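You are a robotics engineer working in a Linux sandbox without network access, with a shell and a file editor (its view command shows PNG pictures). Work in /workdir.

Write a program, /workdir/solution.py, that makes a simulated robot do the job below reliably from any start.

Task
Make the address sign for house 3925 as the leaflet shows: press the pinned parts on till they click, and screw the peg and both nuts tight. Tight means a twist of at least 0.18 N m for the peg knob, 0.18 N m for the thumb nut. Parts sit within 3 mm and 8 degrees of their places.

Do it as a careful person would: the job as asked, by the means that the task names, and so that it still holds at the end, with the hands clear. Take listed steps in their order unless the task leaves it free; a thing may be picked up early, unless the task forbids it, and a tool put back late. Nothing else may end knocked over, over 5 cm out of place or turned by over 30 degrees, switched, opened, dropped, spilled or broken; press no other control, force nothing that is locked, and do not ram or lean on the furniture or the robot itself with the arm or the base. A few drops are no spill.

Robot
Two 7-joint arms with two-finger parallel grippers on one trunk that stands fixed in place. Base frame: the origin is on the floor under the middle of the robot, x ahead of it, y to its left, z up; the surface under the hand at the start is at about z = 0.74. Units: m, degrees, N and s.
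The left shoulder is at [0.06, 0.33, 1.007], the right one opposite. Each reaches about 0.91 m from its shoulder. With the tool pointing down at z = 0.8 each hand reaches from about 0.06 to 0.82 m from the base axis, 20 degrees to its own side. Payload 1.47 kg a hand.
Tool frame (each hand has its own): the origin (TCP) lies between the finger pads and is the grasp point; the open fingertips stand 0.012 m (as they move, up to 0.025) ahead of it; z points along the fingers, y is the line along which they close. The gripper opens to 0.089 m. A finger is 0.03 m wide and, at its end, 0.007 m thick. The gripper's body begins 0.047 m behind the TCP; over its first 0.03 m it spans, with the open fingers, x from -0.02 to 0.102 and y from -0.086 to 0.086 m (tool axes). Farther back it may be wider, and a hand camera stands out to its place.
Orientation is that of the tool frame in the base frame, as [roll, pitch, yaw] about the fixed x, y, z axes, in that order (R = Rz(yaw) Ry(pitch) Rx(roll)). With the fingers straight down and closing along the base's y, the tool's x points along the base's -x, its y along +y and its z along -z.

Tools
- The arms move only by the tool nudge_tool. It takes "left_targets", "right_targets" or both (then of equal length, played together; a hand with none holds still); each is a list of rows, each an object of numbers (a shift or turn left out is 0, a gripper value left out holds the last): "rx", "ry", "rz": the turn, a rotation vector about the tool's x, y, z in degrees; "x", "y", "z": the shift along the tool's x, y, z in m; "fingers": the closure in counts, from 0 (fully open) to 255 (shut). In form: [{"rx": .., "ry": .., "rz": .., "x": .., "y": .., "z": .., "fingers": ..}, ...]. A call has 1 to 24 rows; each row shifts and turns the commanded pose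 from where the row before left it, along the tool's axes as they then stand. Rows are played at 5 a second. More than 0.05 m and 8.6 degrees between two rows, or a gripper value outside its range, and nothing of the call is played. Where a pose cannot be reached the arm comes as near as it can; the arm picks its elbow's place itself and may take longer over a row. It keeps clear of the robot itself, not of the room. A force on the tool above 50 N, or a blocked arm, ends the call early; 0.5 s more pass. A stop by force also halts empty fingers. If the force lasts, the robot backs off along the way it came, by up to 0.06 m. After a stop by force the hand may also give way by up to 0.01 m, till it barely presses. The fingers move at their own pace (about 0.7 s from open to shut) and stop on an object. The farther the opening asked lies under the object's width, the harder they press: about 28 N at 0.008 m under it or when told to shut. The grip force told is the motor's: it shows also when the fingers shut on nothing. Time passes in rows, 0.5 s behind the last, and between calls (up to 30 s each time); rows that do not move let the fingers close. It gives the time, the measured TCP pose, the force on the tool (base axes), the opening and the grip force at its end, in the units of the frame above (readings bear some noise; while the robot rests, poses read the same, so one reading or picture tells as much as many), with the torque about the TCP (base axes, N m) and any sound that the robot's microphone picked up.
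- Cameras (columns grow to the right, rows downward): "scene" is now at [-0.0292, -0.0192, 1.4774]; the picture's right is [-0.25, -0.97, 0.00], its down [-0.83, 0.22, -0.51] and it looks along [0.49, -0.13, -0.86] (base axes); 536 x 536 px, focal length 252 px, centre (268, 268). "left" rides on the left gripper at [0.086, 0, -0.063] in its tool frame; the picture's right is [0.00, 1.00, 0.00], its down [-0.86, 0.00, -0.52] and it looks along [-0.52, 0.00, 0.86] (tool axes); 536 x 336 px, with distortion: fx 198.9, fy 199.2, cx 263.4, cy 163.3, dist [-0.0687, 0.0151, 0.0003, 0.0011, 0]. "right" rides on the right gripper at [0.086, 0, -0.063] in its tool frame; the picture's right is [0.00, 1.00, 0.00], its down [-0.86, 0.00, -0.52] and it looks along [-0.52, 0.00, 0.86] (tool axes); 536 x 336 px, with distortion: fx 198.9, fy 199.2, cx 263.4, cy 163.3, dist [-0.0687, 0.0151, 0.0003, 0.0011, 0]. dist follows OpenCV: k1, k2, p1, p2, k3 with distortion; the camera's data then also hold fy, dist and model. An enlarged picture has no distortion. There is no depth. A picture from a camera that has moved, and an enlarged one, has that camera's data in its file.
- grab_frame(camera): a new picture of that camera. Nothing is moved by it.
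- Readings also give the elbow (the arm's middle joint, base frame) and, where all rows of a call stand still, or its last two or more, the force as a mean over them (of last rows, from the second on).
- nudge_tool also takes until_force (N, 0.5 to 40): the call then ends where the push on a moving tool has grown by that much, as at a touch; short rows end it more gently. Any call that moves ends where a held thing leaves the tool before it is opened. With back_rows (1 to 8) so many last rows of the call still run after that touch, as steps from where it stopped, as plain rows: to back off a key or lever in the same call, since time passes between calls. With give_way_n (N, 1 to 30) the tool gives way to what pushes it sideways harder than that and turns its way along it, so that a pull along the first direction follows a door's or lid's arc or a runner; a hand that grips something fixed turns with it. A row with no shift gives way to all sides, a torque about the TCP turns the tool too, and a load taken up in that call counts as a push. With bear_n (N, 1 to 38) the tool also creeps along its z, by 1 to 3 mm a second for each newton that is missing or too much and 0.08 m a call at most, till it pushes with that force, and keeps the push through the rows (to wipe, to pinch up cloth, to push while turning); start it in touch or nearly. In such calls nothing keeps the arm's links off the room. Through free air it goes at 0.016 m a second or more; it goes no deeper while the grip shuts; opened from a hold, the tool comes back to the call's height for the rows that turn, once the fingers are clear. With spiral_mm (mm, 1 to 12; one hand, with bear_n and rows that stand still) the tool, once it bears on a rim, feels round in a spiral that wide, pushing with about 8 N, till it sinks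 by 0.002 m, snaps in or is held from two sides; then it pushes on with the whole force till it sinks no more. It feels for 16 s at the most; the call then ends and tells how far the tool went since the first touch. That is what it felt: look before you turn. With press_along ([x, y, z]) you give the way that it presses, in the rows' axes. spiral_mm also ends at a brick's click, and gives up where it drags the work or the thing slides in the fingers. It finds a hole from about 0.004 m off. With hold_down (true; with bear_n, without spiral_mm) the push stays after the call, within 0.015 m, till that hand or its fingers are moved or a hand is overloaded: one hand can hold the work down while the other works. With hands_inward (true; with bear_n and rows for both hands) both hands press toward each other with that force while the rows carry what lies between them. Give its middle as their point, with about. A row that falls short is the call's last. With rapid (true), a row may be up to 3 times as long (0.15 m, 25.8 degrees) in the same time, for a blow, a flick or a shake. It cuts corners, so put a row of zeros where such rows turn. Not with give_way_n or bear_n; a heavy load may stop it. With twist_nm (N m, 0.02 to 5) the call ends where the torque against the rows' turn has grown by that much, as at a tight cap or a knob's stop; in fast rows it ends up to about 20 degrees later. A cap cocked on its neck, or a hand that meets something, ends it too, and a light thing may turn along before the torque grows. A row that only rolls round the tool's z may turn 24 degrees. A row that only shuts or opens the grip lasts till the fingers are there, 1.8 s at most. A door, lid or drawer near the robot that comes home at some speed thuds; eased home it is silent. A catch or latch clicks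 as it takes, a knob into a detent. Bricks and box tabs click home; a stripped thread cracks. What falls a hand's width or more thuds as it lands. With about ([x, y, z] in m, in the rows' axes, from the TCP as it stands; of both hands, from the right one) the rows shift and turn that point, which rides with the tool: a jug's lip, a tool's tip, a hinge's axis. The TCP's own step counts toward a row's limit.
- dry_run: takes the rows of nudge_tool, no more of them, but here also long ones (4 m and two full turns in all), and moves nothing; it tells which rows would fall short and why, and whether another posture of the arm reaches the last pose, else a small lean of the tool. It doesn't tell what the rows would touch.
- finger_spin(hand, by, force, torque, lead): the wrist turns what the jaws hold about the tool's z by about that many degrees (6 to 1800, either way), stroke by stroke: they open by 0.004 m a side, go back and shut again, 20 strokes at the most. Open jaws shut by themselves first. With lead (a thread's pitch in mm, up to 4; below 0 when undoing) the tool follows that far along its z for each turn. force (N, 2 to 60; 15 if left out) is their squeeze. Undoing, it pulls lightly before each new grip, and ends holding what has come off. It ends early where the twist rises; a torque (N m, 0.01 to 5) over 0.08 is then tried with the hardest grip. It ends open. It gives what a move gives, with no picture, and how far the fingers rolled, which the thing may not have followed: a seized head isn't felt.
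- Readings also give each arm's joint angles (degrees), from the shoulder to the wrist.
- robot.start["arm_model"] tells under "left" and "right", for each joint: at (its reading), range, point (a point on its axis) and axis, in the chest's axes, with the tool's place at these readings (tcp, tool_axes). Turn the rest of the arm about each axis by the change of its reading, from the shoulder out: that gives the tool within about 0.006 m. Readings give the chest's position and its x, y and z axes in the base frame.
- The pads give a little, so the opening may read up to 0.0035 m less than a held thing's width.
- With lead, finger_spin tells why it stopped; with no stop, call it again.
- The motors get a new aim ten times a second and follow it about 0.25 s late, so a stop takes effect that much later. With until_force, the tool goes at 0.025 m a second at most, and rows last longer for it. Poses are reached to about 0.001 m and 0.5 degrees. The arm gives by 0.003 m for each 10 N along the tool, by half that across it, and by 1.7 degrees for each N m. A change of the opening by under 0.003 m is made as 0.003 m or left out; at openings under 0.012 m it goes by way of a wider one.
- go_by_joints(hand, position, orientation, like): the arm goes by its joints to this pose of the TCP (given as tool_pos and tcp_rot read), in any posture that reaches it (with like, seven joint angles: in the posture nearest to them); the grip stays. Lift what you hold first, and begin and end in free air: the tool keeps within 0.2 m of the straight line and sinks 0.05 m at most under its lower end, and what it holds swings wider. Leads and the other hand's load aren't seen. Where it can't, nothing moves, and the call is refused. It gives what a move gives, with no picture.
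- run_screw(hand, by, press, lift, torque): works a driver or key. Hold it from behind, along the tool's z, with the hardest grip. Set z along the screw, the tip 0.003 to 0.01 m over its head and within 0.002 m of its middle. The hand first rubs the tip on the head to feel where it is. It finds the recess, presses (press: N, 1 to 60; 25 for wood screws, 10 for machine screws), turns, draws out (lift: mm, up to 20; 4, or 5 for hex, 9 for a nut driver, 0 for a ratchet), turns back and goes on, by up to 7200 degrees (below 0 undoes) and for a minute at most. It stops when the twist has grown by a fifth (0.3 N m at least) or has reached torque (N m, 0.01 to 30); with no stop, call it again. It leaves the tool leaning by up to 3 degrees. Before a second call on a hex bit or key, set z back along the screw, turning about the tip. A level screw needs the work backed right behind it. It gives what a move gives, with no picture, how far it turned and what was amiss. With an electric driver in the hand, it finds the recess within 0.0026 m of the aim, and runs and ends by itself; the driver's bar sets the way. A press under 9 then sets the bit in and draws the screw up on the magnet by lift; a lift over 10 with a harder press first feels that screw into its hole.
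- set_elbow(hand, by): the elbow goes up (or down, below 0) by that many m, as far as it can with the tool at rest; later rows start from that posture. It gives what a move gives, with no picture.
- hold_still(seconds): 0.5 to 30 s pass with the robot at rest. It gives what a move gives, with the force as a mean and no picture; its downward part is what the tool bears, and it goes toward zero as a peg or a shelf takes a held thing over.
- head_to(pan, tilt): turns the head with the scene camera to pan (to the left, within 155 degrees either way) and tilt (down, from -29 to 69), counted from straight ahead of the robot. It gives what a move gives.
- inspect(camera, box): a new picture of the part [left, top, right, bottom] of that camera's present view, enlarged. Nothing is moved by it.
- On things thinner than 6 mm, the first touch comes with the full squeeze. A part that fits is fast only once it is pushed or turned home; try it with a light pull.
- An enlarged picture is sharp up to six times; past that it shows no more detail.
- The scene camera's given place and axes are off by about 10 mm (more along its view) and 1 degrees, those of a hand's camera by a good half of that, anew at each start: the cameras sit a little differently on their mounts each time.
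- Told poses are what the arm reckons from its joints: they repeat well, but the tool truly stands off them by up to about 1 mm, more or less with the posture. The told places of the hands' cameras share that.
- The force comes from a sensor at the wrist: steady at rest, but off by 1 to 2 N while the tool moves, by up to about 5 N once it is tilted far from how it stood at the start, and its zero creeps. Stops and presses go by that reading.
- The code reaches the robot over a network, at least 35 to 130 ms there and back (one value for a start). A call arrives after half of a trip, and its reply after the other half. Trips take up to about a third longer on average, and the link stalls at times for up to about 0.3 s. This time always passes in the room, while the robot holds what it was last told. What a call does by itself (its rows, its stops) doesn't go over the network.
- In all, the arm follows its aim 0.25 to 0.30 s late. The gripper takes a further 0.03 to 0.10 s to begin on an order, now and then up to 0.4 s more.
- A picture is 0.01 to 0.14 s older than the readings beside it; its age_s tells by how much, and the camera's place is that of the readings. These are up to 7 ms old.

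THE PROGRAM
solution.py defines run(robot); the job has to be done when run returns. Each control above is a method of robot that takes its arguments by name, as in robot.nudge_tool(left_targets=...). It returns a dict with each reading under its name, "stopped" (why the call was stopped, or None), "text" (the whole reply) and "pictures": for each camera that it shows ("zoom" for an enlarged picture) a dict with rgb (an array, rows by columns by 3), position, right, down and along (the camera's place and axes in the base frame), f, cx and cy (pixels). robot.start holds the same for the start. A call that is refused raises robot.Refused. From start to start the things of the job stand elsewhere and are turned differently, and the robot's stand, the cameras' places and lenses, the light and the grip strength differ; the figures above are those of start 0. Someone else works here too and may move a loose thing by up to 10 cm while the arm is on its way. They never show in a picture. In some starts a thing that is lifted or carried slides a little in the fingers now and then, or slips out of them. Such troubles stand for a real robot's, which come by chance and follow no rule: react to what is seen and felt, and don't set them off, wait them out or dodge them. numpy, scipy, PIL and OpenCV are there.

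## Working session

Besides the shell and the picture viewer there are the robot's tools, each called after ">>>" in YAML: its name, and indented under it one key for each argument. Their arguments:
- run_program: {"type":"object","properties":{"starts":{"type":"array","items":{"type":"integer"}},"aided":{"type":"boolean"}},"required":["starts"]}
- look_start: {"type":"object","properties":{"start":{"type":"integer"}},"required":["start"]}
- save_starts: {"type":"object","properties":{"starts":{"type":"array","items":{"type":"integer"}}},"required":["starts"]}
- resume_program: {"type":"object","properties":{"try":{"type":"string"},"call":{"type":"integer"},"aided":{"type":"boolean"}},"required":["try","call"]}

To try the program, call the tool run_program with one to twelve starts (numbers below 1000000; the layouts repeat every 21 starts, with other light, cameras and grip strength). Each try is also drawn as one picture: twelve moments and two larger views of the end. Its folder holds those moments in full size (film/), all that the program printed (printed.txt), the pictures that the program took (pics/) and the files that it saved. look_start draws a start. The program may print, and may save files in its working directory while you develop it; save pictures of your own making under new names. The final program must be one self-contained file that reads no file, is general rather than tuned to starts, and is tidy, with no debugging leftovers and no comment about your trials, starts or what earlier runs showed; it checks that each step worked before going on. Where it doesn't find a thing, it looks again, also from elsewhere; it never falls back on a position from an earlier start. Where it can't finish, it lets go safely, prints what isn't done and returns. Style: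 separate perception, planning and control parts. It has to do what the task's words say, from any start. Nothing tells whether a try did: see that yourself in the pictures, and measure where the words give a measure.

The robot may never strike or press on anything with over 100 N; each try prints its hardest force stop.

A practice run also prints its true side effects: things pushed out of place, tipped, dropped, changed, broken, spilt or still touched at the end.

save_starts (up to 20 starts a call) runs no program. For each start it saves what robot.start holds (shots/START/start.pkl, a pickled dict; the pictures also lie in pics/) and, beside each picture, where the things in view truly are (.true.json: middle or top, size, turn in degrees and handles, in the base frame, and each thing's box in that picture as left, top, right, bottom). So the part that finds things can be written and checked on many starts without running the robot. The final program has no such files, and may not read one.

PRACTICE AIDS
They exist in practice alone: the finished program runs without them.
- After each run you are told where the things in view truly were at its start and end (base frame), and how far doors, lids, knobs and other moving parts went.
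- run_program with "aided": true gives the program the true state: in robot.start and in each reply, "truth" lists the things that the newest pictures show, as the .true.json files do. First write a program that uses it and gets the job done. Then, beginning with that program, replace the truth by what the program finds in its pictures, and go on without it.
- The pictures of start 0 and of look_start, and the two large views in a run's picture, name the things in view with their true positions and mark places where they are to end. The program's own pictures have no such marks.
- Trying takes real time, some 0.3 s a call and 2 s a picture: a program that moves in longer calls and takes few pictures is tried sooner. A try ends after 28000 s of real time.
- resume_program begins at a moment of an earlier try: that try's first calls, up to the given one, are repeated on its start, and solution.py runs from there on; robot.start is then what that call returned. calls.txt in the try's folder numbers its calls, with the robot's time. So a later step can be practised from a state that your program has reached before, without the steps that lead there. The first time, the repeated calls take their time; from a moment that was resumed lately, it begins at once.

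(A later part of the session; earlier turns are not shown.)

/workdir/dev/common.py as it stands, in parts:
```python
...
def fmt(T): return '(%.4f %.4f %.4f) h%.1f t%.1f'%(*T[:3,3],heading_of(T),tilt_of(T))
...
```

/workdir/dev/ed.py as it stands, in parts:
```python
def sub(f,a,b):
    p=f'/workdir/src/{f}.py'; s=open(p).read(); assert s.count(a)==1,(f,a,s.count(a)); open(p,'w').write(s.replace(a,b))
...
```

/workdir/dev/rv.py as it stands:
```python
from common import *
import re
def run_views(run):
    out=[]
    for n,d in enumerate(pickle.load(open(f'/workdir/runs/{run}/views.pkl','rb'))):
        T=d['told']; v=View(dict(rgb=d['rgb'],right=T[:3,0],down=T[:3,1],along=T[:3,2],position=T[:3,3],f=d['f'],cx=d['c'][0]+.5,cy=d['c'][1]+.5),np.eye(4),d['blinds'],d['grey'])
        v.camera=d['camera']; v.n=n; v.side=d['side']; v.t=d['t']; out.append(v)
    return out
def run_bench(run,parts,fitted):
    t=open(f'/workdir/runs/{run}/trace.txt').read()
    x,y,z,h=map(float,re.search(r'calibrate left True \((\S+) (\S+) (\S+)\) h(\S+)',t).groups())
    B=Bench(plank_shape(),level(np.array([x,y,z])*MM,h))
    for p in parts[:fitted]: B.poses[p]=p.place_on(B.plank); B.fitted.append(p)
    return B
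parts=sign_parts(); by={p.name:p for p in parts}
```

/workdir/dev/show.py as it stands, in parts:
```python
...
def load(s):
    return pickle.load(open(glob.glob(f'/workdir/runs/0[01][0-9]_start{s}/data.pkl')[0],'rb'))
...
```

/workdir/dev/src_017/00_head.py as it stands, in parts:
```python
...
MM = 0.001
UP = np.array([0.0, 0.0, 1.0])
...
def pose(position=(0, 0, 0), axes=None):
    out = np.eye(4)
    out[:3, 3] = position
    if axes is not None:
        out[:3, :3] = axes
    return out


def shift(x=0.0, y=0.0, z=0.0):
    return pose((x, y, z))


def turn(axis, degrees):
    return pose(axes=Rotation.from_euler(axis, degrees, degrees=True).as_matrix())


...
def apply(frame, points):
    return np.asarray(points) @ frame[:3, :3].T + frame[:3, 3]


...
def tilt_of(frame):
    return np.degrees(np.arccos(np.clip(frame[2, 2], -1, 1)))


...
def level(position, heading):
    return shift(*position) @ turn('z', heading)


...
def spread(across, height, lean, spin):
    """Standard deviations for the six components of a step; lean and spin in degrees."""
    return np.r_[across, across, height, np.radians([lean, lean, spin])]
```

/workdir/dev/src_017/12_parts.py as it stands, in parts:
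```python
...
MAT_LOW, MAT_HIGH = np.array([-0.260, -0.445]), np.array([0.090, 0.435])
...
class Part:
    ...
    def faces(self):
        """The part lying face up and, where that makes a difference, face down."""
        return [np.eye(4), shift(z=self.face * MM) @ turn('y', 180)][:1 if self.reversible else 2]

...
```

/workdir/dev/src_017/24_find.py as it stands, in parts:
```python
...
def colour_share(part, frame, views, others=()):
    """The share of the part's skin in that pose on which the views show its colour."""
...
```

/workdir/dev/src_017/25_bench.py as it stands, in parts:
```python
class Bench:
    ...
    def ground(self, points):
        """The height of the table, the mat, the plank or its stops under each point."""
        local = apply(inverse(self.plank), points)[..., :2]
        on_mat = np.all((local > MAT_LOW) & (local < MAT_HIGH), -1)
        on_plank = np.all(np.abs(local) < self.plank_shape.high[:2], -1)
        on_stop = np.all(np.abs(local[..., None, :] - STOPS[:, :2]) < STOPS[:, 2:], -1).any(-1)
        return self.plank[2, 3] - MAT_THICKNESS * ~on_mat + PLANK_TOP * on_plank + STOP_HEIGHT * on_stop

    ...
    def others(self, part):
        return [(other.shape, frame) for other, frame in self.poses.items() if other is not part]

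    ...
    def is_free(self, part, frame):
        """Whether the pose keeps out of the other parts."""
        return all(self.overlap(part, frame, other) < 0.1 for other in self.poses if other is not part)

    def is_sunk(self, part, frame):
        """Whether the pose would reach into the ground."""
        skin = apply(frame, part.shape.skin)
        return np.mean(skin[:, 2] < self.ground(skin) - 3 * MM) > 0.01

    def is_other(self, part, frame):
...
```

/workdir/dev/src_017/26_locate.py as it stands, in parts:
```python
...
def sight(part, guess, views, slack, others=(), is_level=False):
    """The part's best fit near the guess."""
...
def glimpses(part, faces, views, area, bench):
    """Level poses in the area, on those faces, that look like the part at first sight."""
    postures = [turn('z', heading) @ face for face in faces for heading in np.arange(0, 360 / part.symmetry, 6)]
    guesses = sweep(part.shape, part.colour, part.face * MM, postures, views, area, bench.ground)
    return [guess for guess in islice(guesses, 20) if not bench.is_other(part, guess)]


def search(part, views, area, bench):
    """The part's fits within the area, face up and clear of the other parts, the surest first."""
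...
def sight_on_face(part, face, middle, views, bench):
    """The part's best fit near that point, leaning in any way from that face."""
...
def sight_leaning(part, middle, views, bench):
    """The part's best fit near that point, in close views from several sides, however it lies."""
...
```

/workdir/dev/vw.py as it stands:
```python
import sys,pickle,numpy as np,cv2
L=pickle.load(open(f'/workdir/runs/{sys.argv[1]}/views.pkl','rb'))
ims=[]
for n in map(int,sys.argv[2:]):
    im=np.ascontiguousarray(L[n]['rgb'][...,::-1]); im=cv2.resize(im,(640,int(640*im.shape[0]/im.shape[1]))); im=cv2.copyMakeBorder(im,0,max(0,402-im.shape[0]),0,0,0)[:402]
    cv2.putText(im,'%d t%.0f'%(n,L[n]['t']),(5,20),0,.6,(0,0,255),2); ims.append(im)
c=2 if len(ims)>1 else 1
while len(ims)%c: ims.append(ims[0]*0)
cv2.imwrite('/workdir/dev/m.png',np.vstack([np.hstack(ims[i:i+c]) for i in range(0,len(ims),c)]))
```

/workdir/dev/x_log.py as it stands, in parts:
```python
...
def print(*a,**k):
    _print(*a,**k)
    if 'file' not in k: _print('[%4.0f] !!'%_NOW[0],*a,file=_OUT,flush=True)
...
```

View /workdir/runs/017_start21/film.png

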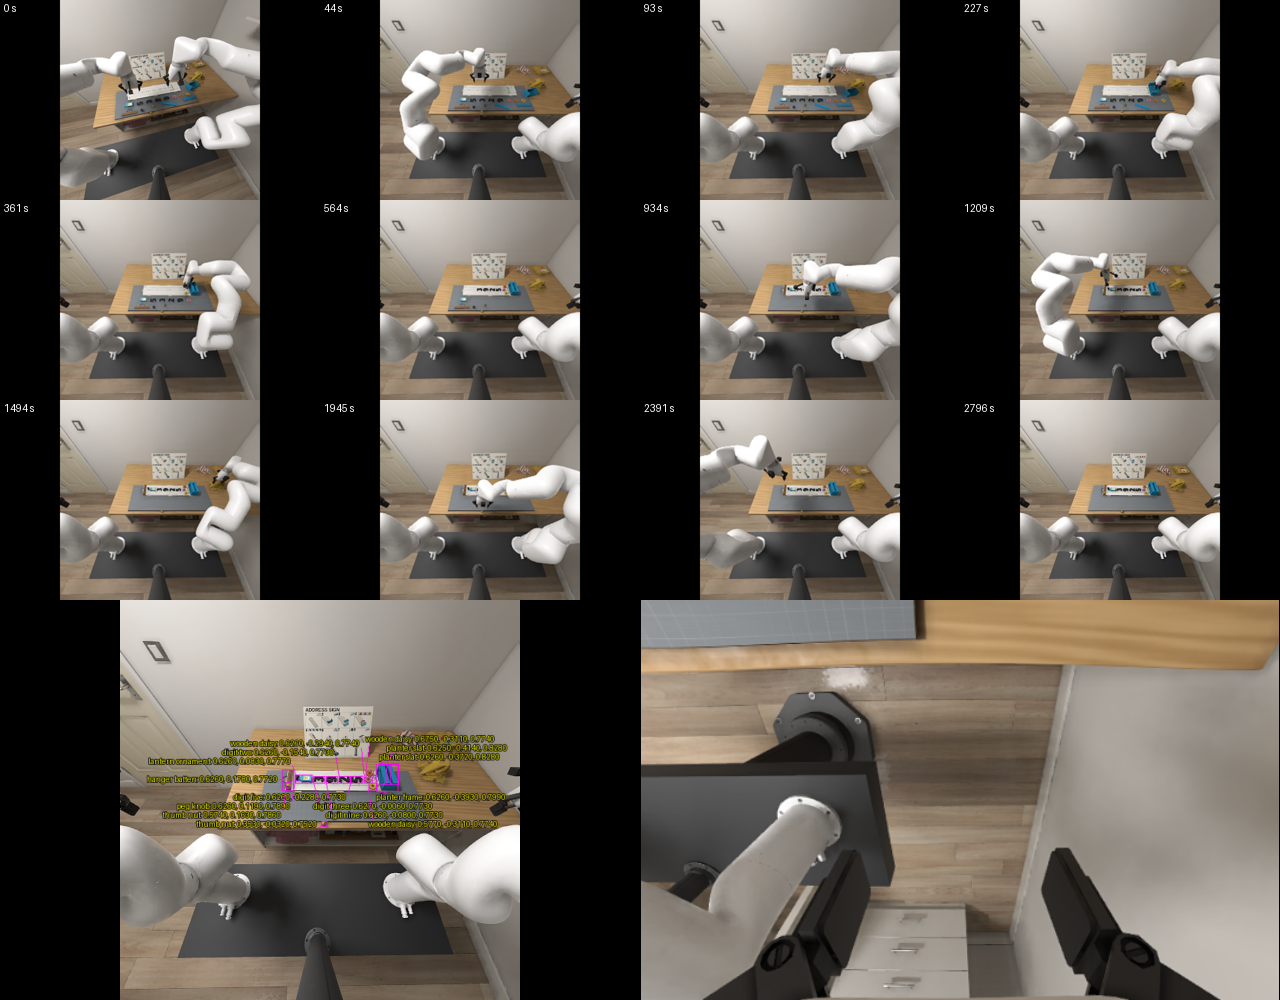

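```bash
cd /workdir/dev; python3 vw.py 017_start21 60 61 62 67; head -8 ../runs/017_start21/trace.txt | cut -c1-200; grep -n "thumb nut" ../runs/017_start23/trace.txt | head -70 | cut -c1-170; grep -n "thumb nut" ../runs/017_start39/trace.txt | tail -22 | cut -c1-170
```

```text
[  50]       left (579.7 -5.1 791.4) h0.0 t180.0 gap 0.0 [-0.2 -0.3  0.1] stopped in row 7 (left hand): the force on the tool changed by as much as was asked; the commanded pose now lies on the row's 
[  53] calibrate left True (624.4 -125.1 754.9) h-0.0 t0.0 [  1.3  -6.9 -10.9   4.1   2.2  -8.3] [-0.04  0.03  4.62]
[ 100]       right (581.4 -245.1 791.5) h-180.0 t179.9 gap 0.0 [0.4 0.3 0.6] stopped in row 6 (right hand): the force on the tool changed by as much as was asked; the commanded pose now lies on the ro
[ 102] calibrate right True (626.6 -125.5 755.0) h-0.1 t0.0 [-0.5 -1.4 -5.6 12.2  1.5  7.5] [-0.07  0.05  4.7 ]
[ 102]    note planter frame 0.65 False (582.9 -589.4 751.3) h108.4 t8.4
[ 102]    note lower slat 0.60 True (424.3 -478.6 754.2) h92.8 t0.4
[ 102]    note yellow daisy 0.64 True (482.6 -485.3 754.3) h0.0 t0.2
[ 102]    note orange daisy 0.53 True (482.7 -405.2 754.4) h0.1 t0.4
18:[ 100]    note near thumb nut 0.45 True (420.8 -74.2 753.7) h-6.0 t0.6
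19:[ 100]    note far thumb nut 0.39 False (407.4 146.8 742.8) h8.3 t24.8
75:[ 389]    note near thumb nut 0.48 True (420.9 -74.2 753.9) h14.1 t0.6
76:[ 389]    note far thumb nut 0.35 False (399.1 146.7 743.5) h17.0 t23.2
207:[1042] MOVE near thumb nut final left cost 2.9 slant 1/0 from (420.9 -74.2 753.9) h14.1 t0.6 to (622.9 262.3 776.4) h15.1 t0.0
217:[1229]    examine far thumb nut [70, 71, 72] 0.47 (397.8 148.2 758.5) h-3.0 t145.5
218:[1258]    note far thumb nut 0.41 False (405.8 147.1 741.8) h2.2 t22.3
219:[1280]    examine far thumb nut [77, 78, 79] 0.00 None
220:[1309]    examine far thumb nut [80, 81, 82] 0.46 (397.9 148.1 758.3) h-4.2 t145.4
221:[1309] !! far thumb nut: it was not found
222:[1337]    note far thumb nut 0.40 False (406.5 147.5 742.1) h8.9 t22.8
223:[1361]    examine far thumb nut [87, 88, 89] 0.00 None
224:[1388]    examine far thumb nut [90, 91, 92] 0.00 None
225:[1419]    examine far thumb nut [93, 94, 95] 0.00 None
226:[1419] !! far thumb nut: it was not found
227:[1446]    note far thumb nut 0.33 False (402.3 146.0 741.7) h9.4 t13.4
228:[1470]    examine far thumb nut [100, 101, 102] 0.00 None
229:[1503]    examine far thumb nut [103, 104, 105] 0.00 None
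230:[1503] !! far thumb nut: it was not found
231:[1533]    note far thumb nut 0.37 False (406.0 147.2 742.0) h5.1 t18.8
232:[1558]    examine far thumb nut [110, 111, 112] 0.46 (397.9 148.1 758.6) h13.4 t144.9
233:[1594]    examine far thumb nut [113, 114, 115] 0.24 (691.3 -667.2 753.9) h-54.8 t86.8
234:[1594] !! far thumb nut: it was not found
235:[1625]    note far thumb nut 0.39 False (407.0 147.5 742.5) h1.0 t22.3
236:[1648]    examine far thumb nut [120, 121, 122] 0.10 (680.7 153.8 795.9) h23.6 t54.7
237:[1686]    examine far thumb nut [123, 124, 125] 0.00 None
238:[1719]    examine far thumb nut [126, 127, 128] 0.00 None
239:[1719] !! far thumb nut: it was not found
240:[1747]    note far thumb nut 0.36 False (401.0 146.5 742.7) h8.8 t12.9
241:[1772]    examine far thumb nut [133, 134, 135] 0.00 None
242:[1803]    examine far thumb nut [136, 137, 138] 0.11 (680.1 153.5 795.7) h24.0 t54.3
243:[1803] !! far thumb nut: it was not found
244:[1836]    note far thumb nut 0.42 False (406.5 147.1 742.4) h8.7 t23.1
245:[1862]    examine far thumb nut [143, 144, 145] 0.18 (693.6 -574.9 755.6) h-43.2 t110.2
246:[1862] !! far thumb nut: it was not found
247:[1894]    note far thumb nut 0.39 False (407.2 147.1 742.2) h8.4 t24.1
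248:[1917]    examine far thumb nut [150, 151, 152] 0.00 None
249:[1945]    examine far thumb nut [153, 154, 155] 0.49 (397.8 148.2 758.6) h18.8 t145.7
250:[1945] MOVE far thumb nut aside right cost 57.8 slant 18/32 from (397.8 148.2 758.6) h18.8 t145.7 to (461.4 177.4 769.1) h0.1 t96.0
254:[2013]    examine far thumb nut [157, 158, 159] 0.61 (477.2 172.0 768.1) h-13.5 t90.6
255:[2013] MOVE far thumb nut aside right cost 16.7 slant 39/52 from (477.2 172.0 768.1) h-13.5 t90.6 to (504.9 175.2 760.7) h-59.9 t0.0
259:[2082]    examine far thumb nut [161, 162, 163] 0.77 (504.0 173.9 753.7) h3.4 t0.7
260:[2082] MOVE far thumb nut final left cost 2.9 slant 0/0 from (504.0 174.0 754.4) h3.4 t0.0 to (726.9 262.4 776.4) h0.1 t0.0
265:[2727]    examine far thumb nut [229, 230, 231] 0.24 (591.8 -672.1 758.0) h-20.9 t87.5
266:[2727] !! far thumb nut: it was not found
267:[2757]    note far thumb nut 0.37 False (307.8 -147.4 743.6) h10.6 t24.5
268:[2784]    examine far thumb nut [236, 237, 238] 0.50 (298.2 -147.0 758.7) h4.3 t145.4
269:[2784] MOVE far thumb nut aside left cost 58.1 slant 19/32 from (298.2 -147.0 758.7) h4.3 t145.4 to (361.6 -62.4 769.3) h0.1 t96.0
270:[2809]    note far thumb nut 0.49 False (296.1 -147.5 755.0) h3.3 t138.2
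271:[2809] !! far thumb nut: it does not lie as it seemed to
272:[2833]    examine far thumb nut [240, 241, 242] 0.00 None
273:[2860]    note far thumb nut 0.33 True (641.7 -624.8 739.8) h4.1 t1.1
274:[2888]    examine far thumb nut [247, 248, 249] 0.00 None
275:[2918]    examine far thumb nut [250, 251, 252] 0.19 (520.9 -202.5 782.4) h-4.9 t61.6
276:[2949]    examine far thumb nut [253, 254, 255] 0.23 (613.5 -562.1 756.3) h-108.6 t151.6
277:[2949] !! far thumb nut: it was not found
278:[2981]    note far thumb nut 0.35 False (303.7 -148.2 743.1) h5.9 t3.8
279:[3011]    examine far thumb nut [260, 261, 262] 0.20 (660.0 -673.2 752.4) h-128.9 t40.7
280:[3044]    examine far thumb nut [263, 264, 265] 0.24 (591.2 -673.2 756.5) h-33.1 t88.3
281:[3076]    examine far thumb nut [266, 267, 268] 0.50 (298.3 -147.1 758.6) h-2.6 t145.6
282:[3076] MOVE far thumb nut aside left cost 58.1 slant 18/32 from (298.3 -147.1 758.6) h-2.6 t145.6 to (361.3 -64.7 769.3) h0.1 t96.0
286:[3141]    examine far thumb nut [270, 271, 272] 0.68 (374.3 -63.6 770.4) h-26.4 t103.2
287:[3141] MOVE far thumb nut aside left cost 25.4 slant 51/52 from (374.3 -63.6 770.4) h-26.4 t103.2 to (405.1 -24.7 765.1) h0.1 t0.0
291:[3175] !! far thumb nut: it is not in the fingers
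292:[3181] !! Not done: far thumb nut.
```

View /workdir/dev/m.png

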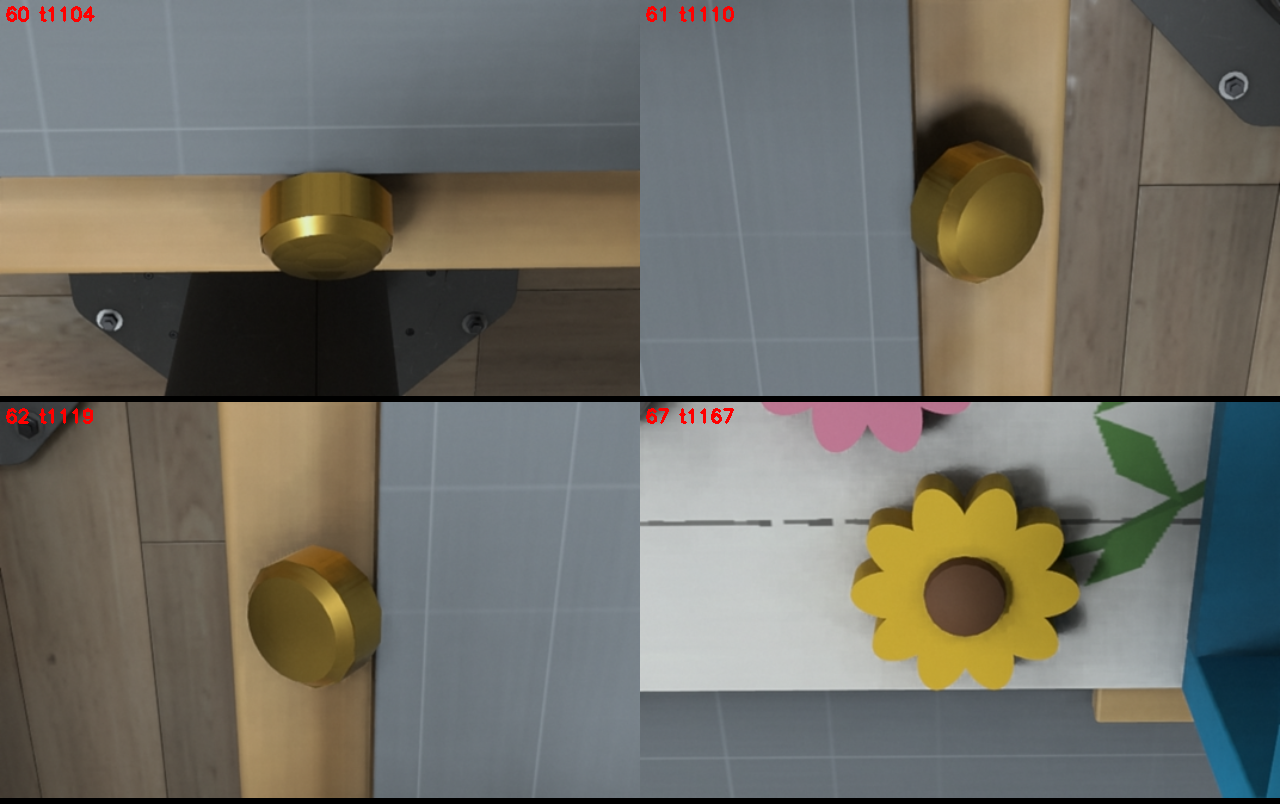

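```bash
cd /workdir/dev; export OMP_NUM_THREADS=1; cat common.py | head -30; grep -n "def knob_shape" -A14 ../src/11_kit.py; cat > t42.py <<'E'
from rv import *
import sys
for run,ns,mid in (('017_start21',(60,61,62),(.354,-.032,.752)),('017_start23',(70,71,72),(.404,.148,.752)),('017_start39',(236,237,238),(.304,-.147,.752))):
    V=run_views(run); B=run_bench(run,parts,14); p=by['far thumb nut']; vs=[V[n] for n in ns]
    print(run,'plank',B.plank[:3,3].round(4),'mat edge',B.plank[0,3]+MAT_LOW[0])
    for tilt in (25,35,45):
        R=turn('y',-tilt); g=pose(np.array(mid),R[:3,:3])@shift(*-p.shape.middle)
        s=sight(p,g,vs,spread(2*MM,2*MM,6,8),B.others(p))
        skin=apply(s.frame,p.shape.skin); d=B.ground(skin)-skin[:,2]
        print(tilt,'%.2f'%s.confidence,fmt(s.frame),apply(s.frame,p.shape.middle).round(4),'sunk',B.is_sunk(p,s.frame),np.mean(d>3*MM).round(3),'xmax',skin[:,0].max().round(4),'zmin',skin[:,2].min().round(4),'col',colour_share(p,s.frame,vs).round(2))
    for face in p.faces():
        m=np.array(mid); seeds=glimpses(p,[face],vs,(m[:2]-.02,m[:2]+.02),B); print(' seeds',[fmt(s) for s in seeds[:3]])
        s=sight_on_face(p,face,m,vs,B); print(' face','%.2f'%s.confidence,None if s.frame is None else fmt(s.frame))
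E
timeout 550 python3 t42.py
```

```text
import sys,glob,pickle,time,json
import numpy as np, cv2
from PIL import Image
np.set_printoptions(precision=4,suppress=True,linewidth=170)
for f in sorted(glob.glob('/workdir/src/[0-8]*.py')): exec(compile(open(f).read(),f,'exec'),globals())
def draw(view,items,gain=1.0,sc=2,others=()):
    im=cv2.resize(np.clip(view.rgb*float(gain),0,255).astype(np.uint8),None,fx=sc,fy=sc,interpolation=cv2.INTER_CUBIC)
    for shape,T in items:
        idx=visible_edges(shape,T,view,others); m=match_edges(shape,T,view,1.2*MM,idx)
        for p,w in zip(view.project(m.points),m.weights):
            cv2.circle(im,tuple(np.round(((p+.5)*sc-.5)*16).astype(int).tolist()),16,(0,255,0) if w>0.4 else (255,0,0),-1,cv2.LINE_AA,4)
    return im
def tile(ims,cols,out='/workdir/dev/m.png'):
    h=max(i.shape[0] for i in ims);w=max(i.shape[1] for i in ims)
    W=np.zeros((h*((len(ims)+cols-1)//cols),w*cols,3),np.uint8)
    for k,i in enumerate(ims): W[(k//cols)*h:(k//cols)*h+i.shape[0],(k%cols)*w:(k%cols)*w+i.shape[1]]=i
    Image.fromarray(W).save(out)
def fmt(T): return '(%.4f %.4f %.4f) h%.1f t%.1f'%(*T[:3,3],heading_of(T),tilt_of(T))
CAL0={'L':np.array([3.7106,-3.5792,5.2648,-3.3152,-6.4756,8.0379])/1000,'R':np.array([-0.54,1.5435,0.9227,-7.7368,2.0413,-6.0455])/1000}
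def V0(n,s,r='005'): return View(pickle.load(open(f'/workdir/runs/{r}_start0/{n}.pkl','rb')),moved(np.eye(4),CAL0[s]))
28:def knob_shape(stem):
29-    head = [(13, stem), (13, stem + 10), (10.9, stem + 12.6), (4, stem + 13.8)]
30-    return Shape([turned(0, 0, [(7.5, 0), (7.5, stem)]), turned(0, 0, head), bore(0, 0, 3.2, 8)], step=1.0)
31-
32-
33-def lantern_shape():
34-    """Its origin is the middle of the window, over the pin; the eye lies 55 mm above that."""
35-    roof = mirrored([(22.8, 21.1), (22.8, 23.7), (8, 39)])
36-    eye = [(5, 38), *arc(0, 55, 9.5, 9.5, -58, 238), (-5, 38)]
37-    panes = [[(-13.8, 17.3), (0, 2), (13.8, 17.3)], [(-15.3, 15), (-15.3, -14.6), (-1.8, 0.2)],
38-             [(13.8, -16.9), (0, -1.6), (-13.8, -16.9)], [(15.3, -14.6), (15.3, 15), (1.8, 0.2)]]
39-    return Shape([slab(eye, 0, 6), bore(0, 55, 3.7, 6), slab(rectangle(-18.9, -21, 18.9, 22), 0, 18.3),
40-                  slab(roof, 0, 19.8), slab(rectangle(-22.8, -26.5, 22.8, -20.5), 0, 19.8)],
41-                 marks=[(pane, 18.3) for pane in panes])
42-
017_start21 plank [ 0.6244 -0.1251  0.7549] mat edge 0.36439999999999995
25 0.72 (0.3596 -0.0321 0.7437) h-8.0 t36.2 [ 0.3544 -0.0321  0.7509] sunk True 0.017 xmax 0.3678 zmin 0.7392 col 0.76
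35 0.72 (0.3596 -0.0321 0.7437) h1.7 t36.2 [ 0.3544 -0.0321  0.7509] sunk True 0.015 xmax 0.3678 zmin 0.7393 col 0.75
45 0.72 (0.3596 -0.0321 0.7437) h2.3 t36.2 [ 0.3544 -0.0321  0.7509] sunk True 0.015 xmax 0.3678 zmin 0.7393 col 0.76
 seeds ['(0.3556 -0.0324 0.7414) h6.0 t0.0', '(0.3516 -0.0004 0.7403) h6.0 t0.0', '(0.3556 -0.0464 0.7414) h0.0 t0.0']
 face 0.00 None
 seeds ['(0.3556 -0.0324 0.7554) h0.0 t180.0', '(0.3516 0.0016 0.7543) h0.0 t180.0', '(0.3556 -0.0464 0.7554) h0.0 t180.0']
 face 0.00 None
017_start23 plank [ 0.6751 -0.0247  0.7544] mat edge 0.4151
25 0.71 (0.4085 0.1481 0.7438) h10.3 t36.6 [0.4032 0.1482 0.751 ] sunk False 0.0 xmax 0.4166 zmin 0.7392 col 0.77
35 0.72 (0.4085 0.1481 0.7438) h3.4 t36.6 [0.4032 0.1481 0.751 ] sunk False 0.0 xmax 0.4166 zmin 0.7392 col 0.76
45 0.72 (0.4085 0.1481 0.7438) h2.9 t36.6 [0.4032 0.1481 0.751 ] sunk False 0.0 xmax 0.4166 zmin 0.7393 col 0.76
 seeds ['(0.4036 0.1476 0.7401) h12.0 t0.0', '(0.3996 0.1796 0.7395) h0.0 t0.0', '(0.3996 0.1116 0.7395) h12.0 t0.0']
 face 0.00 None
 seeds ['(0.4036 0.1476 0.7541) h0.0 t180.0', '(0.3996 0.1796 0.7535) h0.0 t180.0', '(0.3996 0.1116 0.7535) h0.0 t180.0']
 face 0.47 (0.3978 0.1482 0.7585) h-2.3 t145.5
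017_start39 plank [ 0.5755 -0.0253  0.7545] mat edge 0.3155
25 0.71 (0.3088 -0.1470 0.7439) h5.2 t36.2 [ 0.3036 -0.147   0.7511] sunk False 0.0 xmax 0.317 zmin 0.7394 col 0.73
35 0.70 (0.3089 -0.1470 0.7439) h-3.5 t36.3 [ 0.3036 -0.147   0.7511] sunk False 0.0 xmax 0.317 zmin 0.7394 col 0.73
45 0.70 (0.3088 -0.1470 0.7439) h1.7 t36.3 [ 0.3036 -0.147   0.7511] sunk False 0.0 xmax 0.317 zmin 0.7394 col 0.73
 seeds ['(0.3036 -0.1474 0.7396) h6.0 t0.0', '(0.3036 -0.1614 0.7396) h0.0 t0.0', '(0.3016 -0.1794 0.7396) h12.0 t0.0']
 face 0.00 None
 seeds ['(0.3036 -0.1474 0.7536) h0.0 t180.0', '(0.3036 -0.1614 0.7536) h0.0 t180.0', '(0.3016 -0.1794 0.7536) h0.0 t180.0']
 face 0.49 (0.2982 -0.1470 0.7588) h8.8 t145.5
```

```bash
cd /workdir/dev; export OMP_NUM_THREADS=1; python3 - <<'E'
import json,glob
for s in range(21):
    fs=glob.glob(f'/workdir/shots/{s}/**/*scene*.true.json',recursive=True)
    if not fs: print(s,'none'); continue
    d=json.load(open(fs[0])); d=d if isinstance(d,list) else d.get('things',d)
    if s==0: print([t for t in d if 'board' in t['name'] or 'nut' in t['name']])
    print(s,[(t['name'],t.get('middle')) for t in d if t.get('middle') and t['middle'][2]<0.7585 and 'board' not in t['name']])
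E
ls ../runs | tr '\n' ' '
cat > t43.py <<'E'
from rv import *
import common
run,ns,mid='017_start23',(70,71,72),(.404,.148,.752)
V=run_views(run); B=run_bench(run,parts,14); p=by['far thumb nut']; vs=[V[n] for n in ns]
_s=common.sight
def ss(part,g,*a,**k):
    s=_s(part,g,*a,**k); print('  ',fmt(g),'->',fmt(s.frame),'%.2f'%s.confidence,B.is_sunk(p,s.frame),B.is_free(p,s.frame)); return s
common.sight=ss
common.sight_on_face(p,p.faces()[0],np.array(mid),vs,B)
E
timeout 500 python3 t43.py
```

```text
[{'name': 'thumb nut', 'centre': [0.419, -0.066, 0.764], 'size': [0.027, 0.027, 0.018], 'yaw': 73.0, 'tilt': 0, 'foot_top_z': [0.755, 0.772], 'box': [243, 261, 252, 270]}, {'name': 'thumb nut', 'centre': [0.354, -0.032, 0.752], 'size': [0.027, 0.027, 0.018], 'yaw': -54.0, 'tilt': 40, 'foot_top_z': [0.733, 0.771], 'box': [238, 282, 246, 290]}, {'name': 'project board', 'centre': [0.54, -0.13, 0.751], 'size': [0.88, 0.35, 0.023], 'yaw': -90.0, 'tilt': 0, 'foot_top_z': [0.74, 0.763], 'box': [133, 182, 391, 309]}]
0 []
1 []
2 []
3 []
4 []
5 []
6 []
7 []
8 []
9 []
10 []
11 []
12 []
13 []
14 []
15 []
16 []
17 []
18 []
19 []
20 none
002_start0 003_start0 004_start0 005_start0 006_start0 007_start0 008_start0 009_start0 009_start8 010_start1 010_start11 010_start13 010_start18 010_start2 010_start3 010_start4 010_start5 010_start6 010_start7 011_start3 012_start3 013_start3 014_start13 014_start15 014_start18 014_start2 015_start0 015_start1 015_start14 015_start15 015_start16 015_start3 015_start4 015_start5 016_start20 016_start26 016_start27 016_start28 016_start29 016_start3 016_start30 016_start31 016_start32 016_start33 016_start35 016_start38 017_start21 017_start22 017_start23 017_start25 017_start3 017_start34 017_start36 017_start37 017_start39 017_start40    (0.4036 0.1476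 0.7402) h12.0 t0.0 -> (0.4026 0.1484 0.7413) h17.4 t3.6 0.42 True True
   (0.4025 0.1456 0.7405) h12.0 t15.0 -> (0.4010 0.1473 0.7430) h15.5 t16.6 0.44 True True
   (0.4036 0.1453 0.7405) h12.0 t15.0 -> (0.4035 0.1459 0.7420) h18.5 t16.0 0.43 True True
   (0.4048 0.1456 0.7405) h12.0 t15.0 -> (0.4035 0.1461 0.7418) h3.9 t15.3 0.42 True True
   (0.4016 0.1488 0.7405) h12.0 t15.0 -> (0.4000 0.1489 0.7432) h30.1 t22.6 0.45 True True
```

```bash
cd /workdir/dev; export OMP_NUM_THREADS=1; cat > reg.py <<'E'
"""Replays logged close examinations: reg.py list | reg.py K N [filter]"""
from rv import *
import sys,os,common
def cases():
    out=[]
    for d in sorted(glob.glob('/workdir/runs/01[4-9]_*')+glob.glob('/workdir/runs/02*')):
        run=os.path.basename(d)
        if not os.path.exists(d+'/views.pkl'): continue
        poses={}; seen={}
        for l in open(d+'/trace.txt'):
            P=r'\((\S+) (\S+) (\S+)\) h(\S+) t(\S+)'
            m=re.search(r'   note (.+?) (\d\.\d\d) (?:True|False) '+P,l)
            if m and float(m[2])>.2: poses[m[1]]=tuple(map(float,m.groups()[2:]))
            m=re.search(r'MOVE (.+?) (final|aside) .* to '+P,l)
            if m: poses[m[1]]=tuple(map(float,m.groups()[2:]))
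            m=re.search(r'examine (.+?) \[(.*?)\] (\d\.\d\d) (None|'+P+')',l)
            if m:
                res=None if m[4]=='None' else tuple(map(float,m.groups()[4:]))
                seen[m[1]]=seen.get(m[1],0)+1
                if seen[m[1]]<=5 or float(m[3])>.47: out.append((run,m[1],[int(x) for x in m[2].split(',')],float(m[3]),res,dict(poses)))
                if res and float(m[3])>.48: poses[m[1]]=res
    return out
C=cases()
if __name__=='__main__':
  if sys.argv[1]=='list':
    print(len(C))
    for i,c in enumerate(C): print(i,*c[:5])
  else:
    K,N=int(sys.argv[1]),int(sys.argv[2]); flt=sys.argv[3] if len(sys.argv)>3 else ''; last=None
    sel=[(i,c) for i,c in enumerate(C) if re.search(flt,'#%d %s %s'%(i,c[0],c[1]))]
    for i,(run,name,ns,conf,res,poses) in sel[K*len(sel)//N:(K+1)*len(sel)//N]:
        if run!=last: V=run_views(run); last=run
        B=run_bench(run,parts,0); p=by[name]; vs=[V[n] for n in ns]
        for k,(x,y,z,h,t) in poses.items():
            if k!=name and t<12: B.poses[by[k]]=level(np.array([x,y,z])*MM,h)
        spot=vs[0].blinds[0][0][:3,3]-(0.11+p.shape.radius/3)*UP
        t0=time.time(); s=common.sight_leaning(p,spot,vs,B)
        same=res and s.frame is not None and np.linalg.norm(s.frame[:3,3]*1000-res[:3])<2.5 and abs(tilt_of(s.frame)-res[4])<5
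        print('%3d %-12s %-15s was %.2f %-38s now %.2f %-44s %2.0fs %s'%(i,run,name,conf,res,s.confidence,None if s.frame is None else fmt(s.frame),time.time()-t0,'' if same or max(conf,s.confidence)<.45 else '<<<'),flush=True)
        for v in vs: v.cache.clear()
E
python3 reg.py list | cut -c1-120 | awk 'NR==1 || $0 ~ /nut|peg/' | head -90
```

```text
218
2 014_start13 near thumb nut [70, 71, 72] 0.79 (415.5, 86.8, 754.4, 7.1, 0.6)
3 014_start13 far thumb nut [82, 83, 84] 0.24 (706.3, -616.8, 740.4, 8.5, 41.7)
4 014_start13 far thumb nut [89, 90, 91] 0.2 (741.3, -622.6, 754.5, 1.7, 96.5)
5 014_start13 far thumb nut [96, 97, 98] 0.24 (706.7, -617.9, 747.7, -36.5, 77.5)
6 014_start13 far thumb nut [103, 104, 105] 0.25 (706.2, -617.1, 740.5, -1.0, 42.3)
7 014_start13 far thumb nut [110, 111, 112] 0.25 (706.2, -617.1, 740.4, 8.5, 41.9)
11 014_start18 near thumb nut [48, 49, 50] 0.69 (309.3, -147.2, 743.9, 29.0, 36.4)
12 014_start18 near thumb nut [52, 53, 54] 0.74 (370.2, -65.9, 753.7, 0.1, 0.3)
13 014_start18 far thumb nut [58, 59, 60] 0.76 (370.4, 183.6, 754.5, 7.4, 0.8)
17 014_start2 far thumb nut [60, 61, 62] 0.72 (409.5, 148.0, 744.4, -5.9, 36.9)
18 014_start2 far thumb nut [68, 69, 70] 0.7 (410.6, 148.2, 744.5, 16.2, 38.9)
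19 014_start2 far thumb nut [72, 73, 74] 0.73 (471.7, 174.7, 754.4, 14.5, 0.7)
52 015_start15 near thumb nut [44, 45, 46] 0.75 (268.4, -51.0, 753.7, 3.1, 0.4)
54 015_start16 near thumb nut [44, 45, 46] 0.77 (316.7, -115.2, 754.5, 3.1, 0.7)
55 015_start3 near thumb nut [12, 13, 14] 0.73 (516.2, 140.5, 753.7, 8.2, 0.3)
58 015_start4 peg knob [44, 45, 46] 0.7 (425.6, 163.2, 754.4, 13.0, 0.8)
60 015_start4 far thumb nut [59, 60, 61] 0.74 (451.0, 78.3, 754.1, 11.8, 0.9)
75 016_start20 peg knob [35, 36, 37] 0.68 (268.0, 219.1, 754.2, 16.9, 0.6)
79 016_start26 near thumb nut [53, 54, 55] 0.75 (418.5, -11.6, 753.2, 4.1, 1.0)
80 016_start26 far thumb nut [65, 66, 67] 0.72 (739.0, 262.5, 776.7, 8.7, 5.0)
83 016_start27 peg knob [43, 44, 45] 0.65 (293.9, 128.9, 754.2, 11.9, 1.0)
84 016_start27 far thumb nut [55, 56, 57] 0.22 (568.9, -608.5, 755.8, 74.6, 109.7)
85 016_start27 far thumb nut [62, 63, 64] 0.69 (398.3, 244.3, 753.9, 7.0, 0.7)
88 016_start28 far thumb nut [57, 58, 59] 0.78 (269.0, -137.0, 754.3, 3.8, 0.6)
94 016_start29 peg knob [56, 57, 58] 0.73 (407.2, 112.0, 739.8, 16.0, 0.7)
95 016_start29 near thumb nut [66, 67, 68] 0.76 (461.7, 199.3, 754.1, -6.2, 0.5)
96 016_start29 far thumb nut [72, 73, 74] 0.49 (399.0, 170.8, 759.5, 4.3, 145.1)
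97 016_start29 far thumb nut [76, 77, 78] 0.64 (450.7, 198.4, 772.7, -47.3, 179.0)
98 016_start29 far thumb nut [80, 81, 82] 0.66 (489.3, 251.8, 772.8, -64.9, 178.9)
99 016_start29 far thumb nut [84, 85, 86] 0.64 (491.6, 255.1, 772.8, -129.4, 179.4)
100 016_start29 far thumb nut [88, 89, 90] 0.64 (537.2, 297.6, 772.8, -143.6, 179.1)
101 016_start29 far thumb nut [92, 93, 94] 0.64 (541.8, 304.3, 769.5, -141.2, 89.8)
102 016_start29 far thumb nut [96, 97, 98] 0.7 (541.1, 313.5, 754.4, 4.6, 0.5)
103 016_start3 near thumb nut [12, 13, 14] 0.77 (516.3, 140.3, 753.9, 6.4, 0.6)
104 016_start3 near thumb nut [15, 16, 17] 0.7 (499.7, 160.3, 768.9, 134.6, 90.0)
105 016_start3 peg knob [18, 19, 20] 0.72 (373.9, 60.1, 754.3, 22.1, 0.8)
114 016_start30 peg knob [47, 48, 49] 0.69 (370.7, 85.0, 754.7, 8.8, 0.9)
116 016_start30 near thumb nut [62, 63, 64] 0.82 (368.8, -84.8, 754.3, 1.0, 0.8)
117 016_start30 far thumb nut [68, 69, 70] 0.81 (370.6, -21.8, 754.4, 1.5, 0.6)
122 016_start32 peg knob [54, 55, 56] 0.73 (416.2, 92.8, 754.7, 2.3, 0.7)
123 016_start32 far thumb nut [71, 72, 73] 0.71 (408.3, -78.4, 743.9, -10.8, 35.7)
124 016_start32 far thumb nut [75, 76, 77] 0.73 (470.2, -23.7, 753.5, 9.1, 0.5)
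126 016_start33 near thumb nut [51, 52, 53] 0.76 (417.4, 81.1, 754.3, -2.4, 0.4)
127 016_start33 far thumb nut [57, 58, 59] 0.79 (416.7, 15.0, 754.4, 1.4, 0.8)
134 016_start35 peg knob [60, 61, 62] 0.7 (318.6, 5.1, 753.6, 11.4, 0.8)
135 016_start35 near thumb nut [70, 71, 72] 0.71 (318.6, -50.9, 754.8, 6.3, 0.7)
136 016_start35 far thumb nut [76, 77, 78] 0.72 (354.8, 89.2, 753.2, 1.7, 0.5)
140 016_start38 far thumb nut [55, 56, 57] 0.76 (331.8, -15.8, 754.2, 6.3, 1.0)
143 017_start21 peg knob [41, 42, 43] 0.67 (392.5, 50.0, 754.6, 11.5, 0.7)
145 017_start21 near thumb nut [54, 55, 56] 0.76 (420.5, -65.8, 753.8, -2.7, 0.8)
146 017_start21 far thumb nut [60, 61, 62] 0.0 None
147 017_start21 far thumb nut [67, 68, 69] 0.0 None
148 017_start21 far thumb nut [70, 71, 72] 0.0 None
149 017_start21 far thumb nut [73, 74, 75] 0.0 None
150 017_start21 far thumb nut [80, 81, 82] 0.0 None
153 017_start22 peg knob [47, 48, 49] 0.69 (272.3, 74.8, 754.9, 18.2, 0.7)
159 017_start23 far thumb nut [70, 71, 72] 0.47 (397.8, 148.2, 758.5, -3.0, 145.5)
160 017_start23 far thumb nut [77, 78, 79] 0.0 None
161 017_start23 far thumb nut [80, 81, 82] 0.46 (397.9, 148.1, 758.3, -4.2, 145.4)
162 017_start23 far thumb nut [87, 88, 89] 0.0 None
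163 017_start23 far thumb nut [90, 91, 92] 0.0 None
164 017_start23 far thumb nut [153, 154, 155] 0.49 (397.8, 148.2, 758.6, 18.8, 145.7)
165 017_start23 far thumb nut [157, 158, 159] 0.61 (477.2, 172.0, 768.1, -13.5, 90.6)
166 017_start23 far thumb nut [161, 162, 163] 0.77 (504.0, 173.9, 753.7, 3.4, 0.7)
172 017_start25 far thumb nut [77, 78, 79] 0.78 (428.1, -65.5, 753.6, 7.0, 0.8)
173 017_start3 near thumb nut [12, 13, 14] 0.8 (516.0, 140.2, 754.1, 5.7, 0.6)
174 017_start3 near thumb nut [15, 16, 17] 0.68 (483.8, 161.3, 769.2, 169.9, 90.0)
175 017_start3 peg knob [18, 19, 20] 0.74 (373.9, 60.0, 754.5, -1.2, 0.8)
182 017_start3 peg knob [78, 79, 80] 0.7 (394.2, 141.3, 761.2, 7.0, 70.6)
183 017_start3 peg knob [82, 83, 84] 0.74 (454.8, 114.5, 754.7, 17.6, 0.9)
184 017_start3 near thumb nut [91, 92, 93] 0.77 (368.6, -32.1, 753.5, -0.9, 1.1)
185 017_start3 far thumb nut [97, 98, 99] 0.21 (669.7, -708.7, 755.5, 82.1, 111.6)
186 017_start3 far thumb nut [104, 105, 106] 0.66 (491.4, 153.0, 772.7, -19.3, 179.3)
187 017_start3 far thumb nut [108, 109, 110] 0.65 (489.1, 145.9, 768.9, -176.4, 89.9)
188 017_start3 far thumb nut [112, 113, 114] 0.79 (490.6, 155.2, 754.3, 0.4, 1.1)
192 017_start34 far thumb nut [62, 63, 64] 0.77 (416.3, 86.5, 754.3, 0.8, 1.0)
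196 017_start36 near thumb nut [57, 58, 59] 0.71 (268.0, -51.5, 754.0, -1.8, 0.9)
197 017_start36 far thumb nut [63, 64, 65] 0.72 (301.4, 77.0, 754.5, 4.2, 0.2)
200 017_start37 far thumb nut [51, 52, 53] 0.77 (318.3, -115.0, 754.4, 4.8, 0.6)
206 017_start39 near thumb nut [67, 68, 69] 0.76 (370.4, 183.5, 754.1, 3.3, 0.9)
207 017_start39 far thumb nut [73, 74, 75] 0.0 None
208 017_start39 far thumb nut [80, 81, 82] 0.14 (681.5, -630.9, 771.1, 176.0, 117.9)
209 017_start39 far thumb nut [83, 84, 85] 0.0 None
210 017_start39 far thumb nut [86, 87, 88] 0.0 None
211 017_start39 far thumb nut [93, 94, 95] 0.0 None
212 017_start39 far thumb nut [236, 237, 238] 0.5 (298.2, -147.0, 758.7, 4.3, 145.4)
213 017_start39 far thumb nut [266, 267, 268] 0.5 (298.3, -147.1, 758.6, -2.6, 145.6)
214 017_start39 far thumb nut [270, 271, 272] 0.68 (374.3, -63.6, 770.4, -26.4, 103.2)
217 017_start40 near thumb nut [50, 51, 52] 0.74 (318.3, -170.9, 753.7, -1.0, 0.6)
```

```bash
cd /workdir/dev; export OMP_NUM_THREADS=1; cat ed.py; python3 - <<'E'
from ed import *
sub('25_bench','''        skin = apply(frame, part.shape.skin)
        return np.mean(skin[:, 2] < self.ground(skin) - 3 * MM) > 0.01
''','''        core = apply(frame, part.shape.skin - 3 * MM * part.shape.skin_normals)
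        return np.mean(core[:, 2] < self.ground(core)) > 0.01
''')
E
grep -n "core" ../src/25_bench.py
```

```text
def sub(f,a,b):
    p=f'/workdir/src/{f}.py'; s=open(p).read(); assert s.count(a)==1,(f,a,s.count(a)); open(p,'w').write(s.replace(a,b))
def between(f,a,b,new):
    p=f'/workdir/src/{f}.py'; s=open(p).read(); i=s.index(a); j=s.index(b,i+1) if b else len(s); open(p,'w').write(s[:i]+new+s[j:])
95:        core = apply(frame, part.shape.skin - 3 * MM * part.shape.skin_normals)
96:        return np.mean(core[:, 2] < self.ground(core)) > 0.01
```

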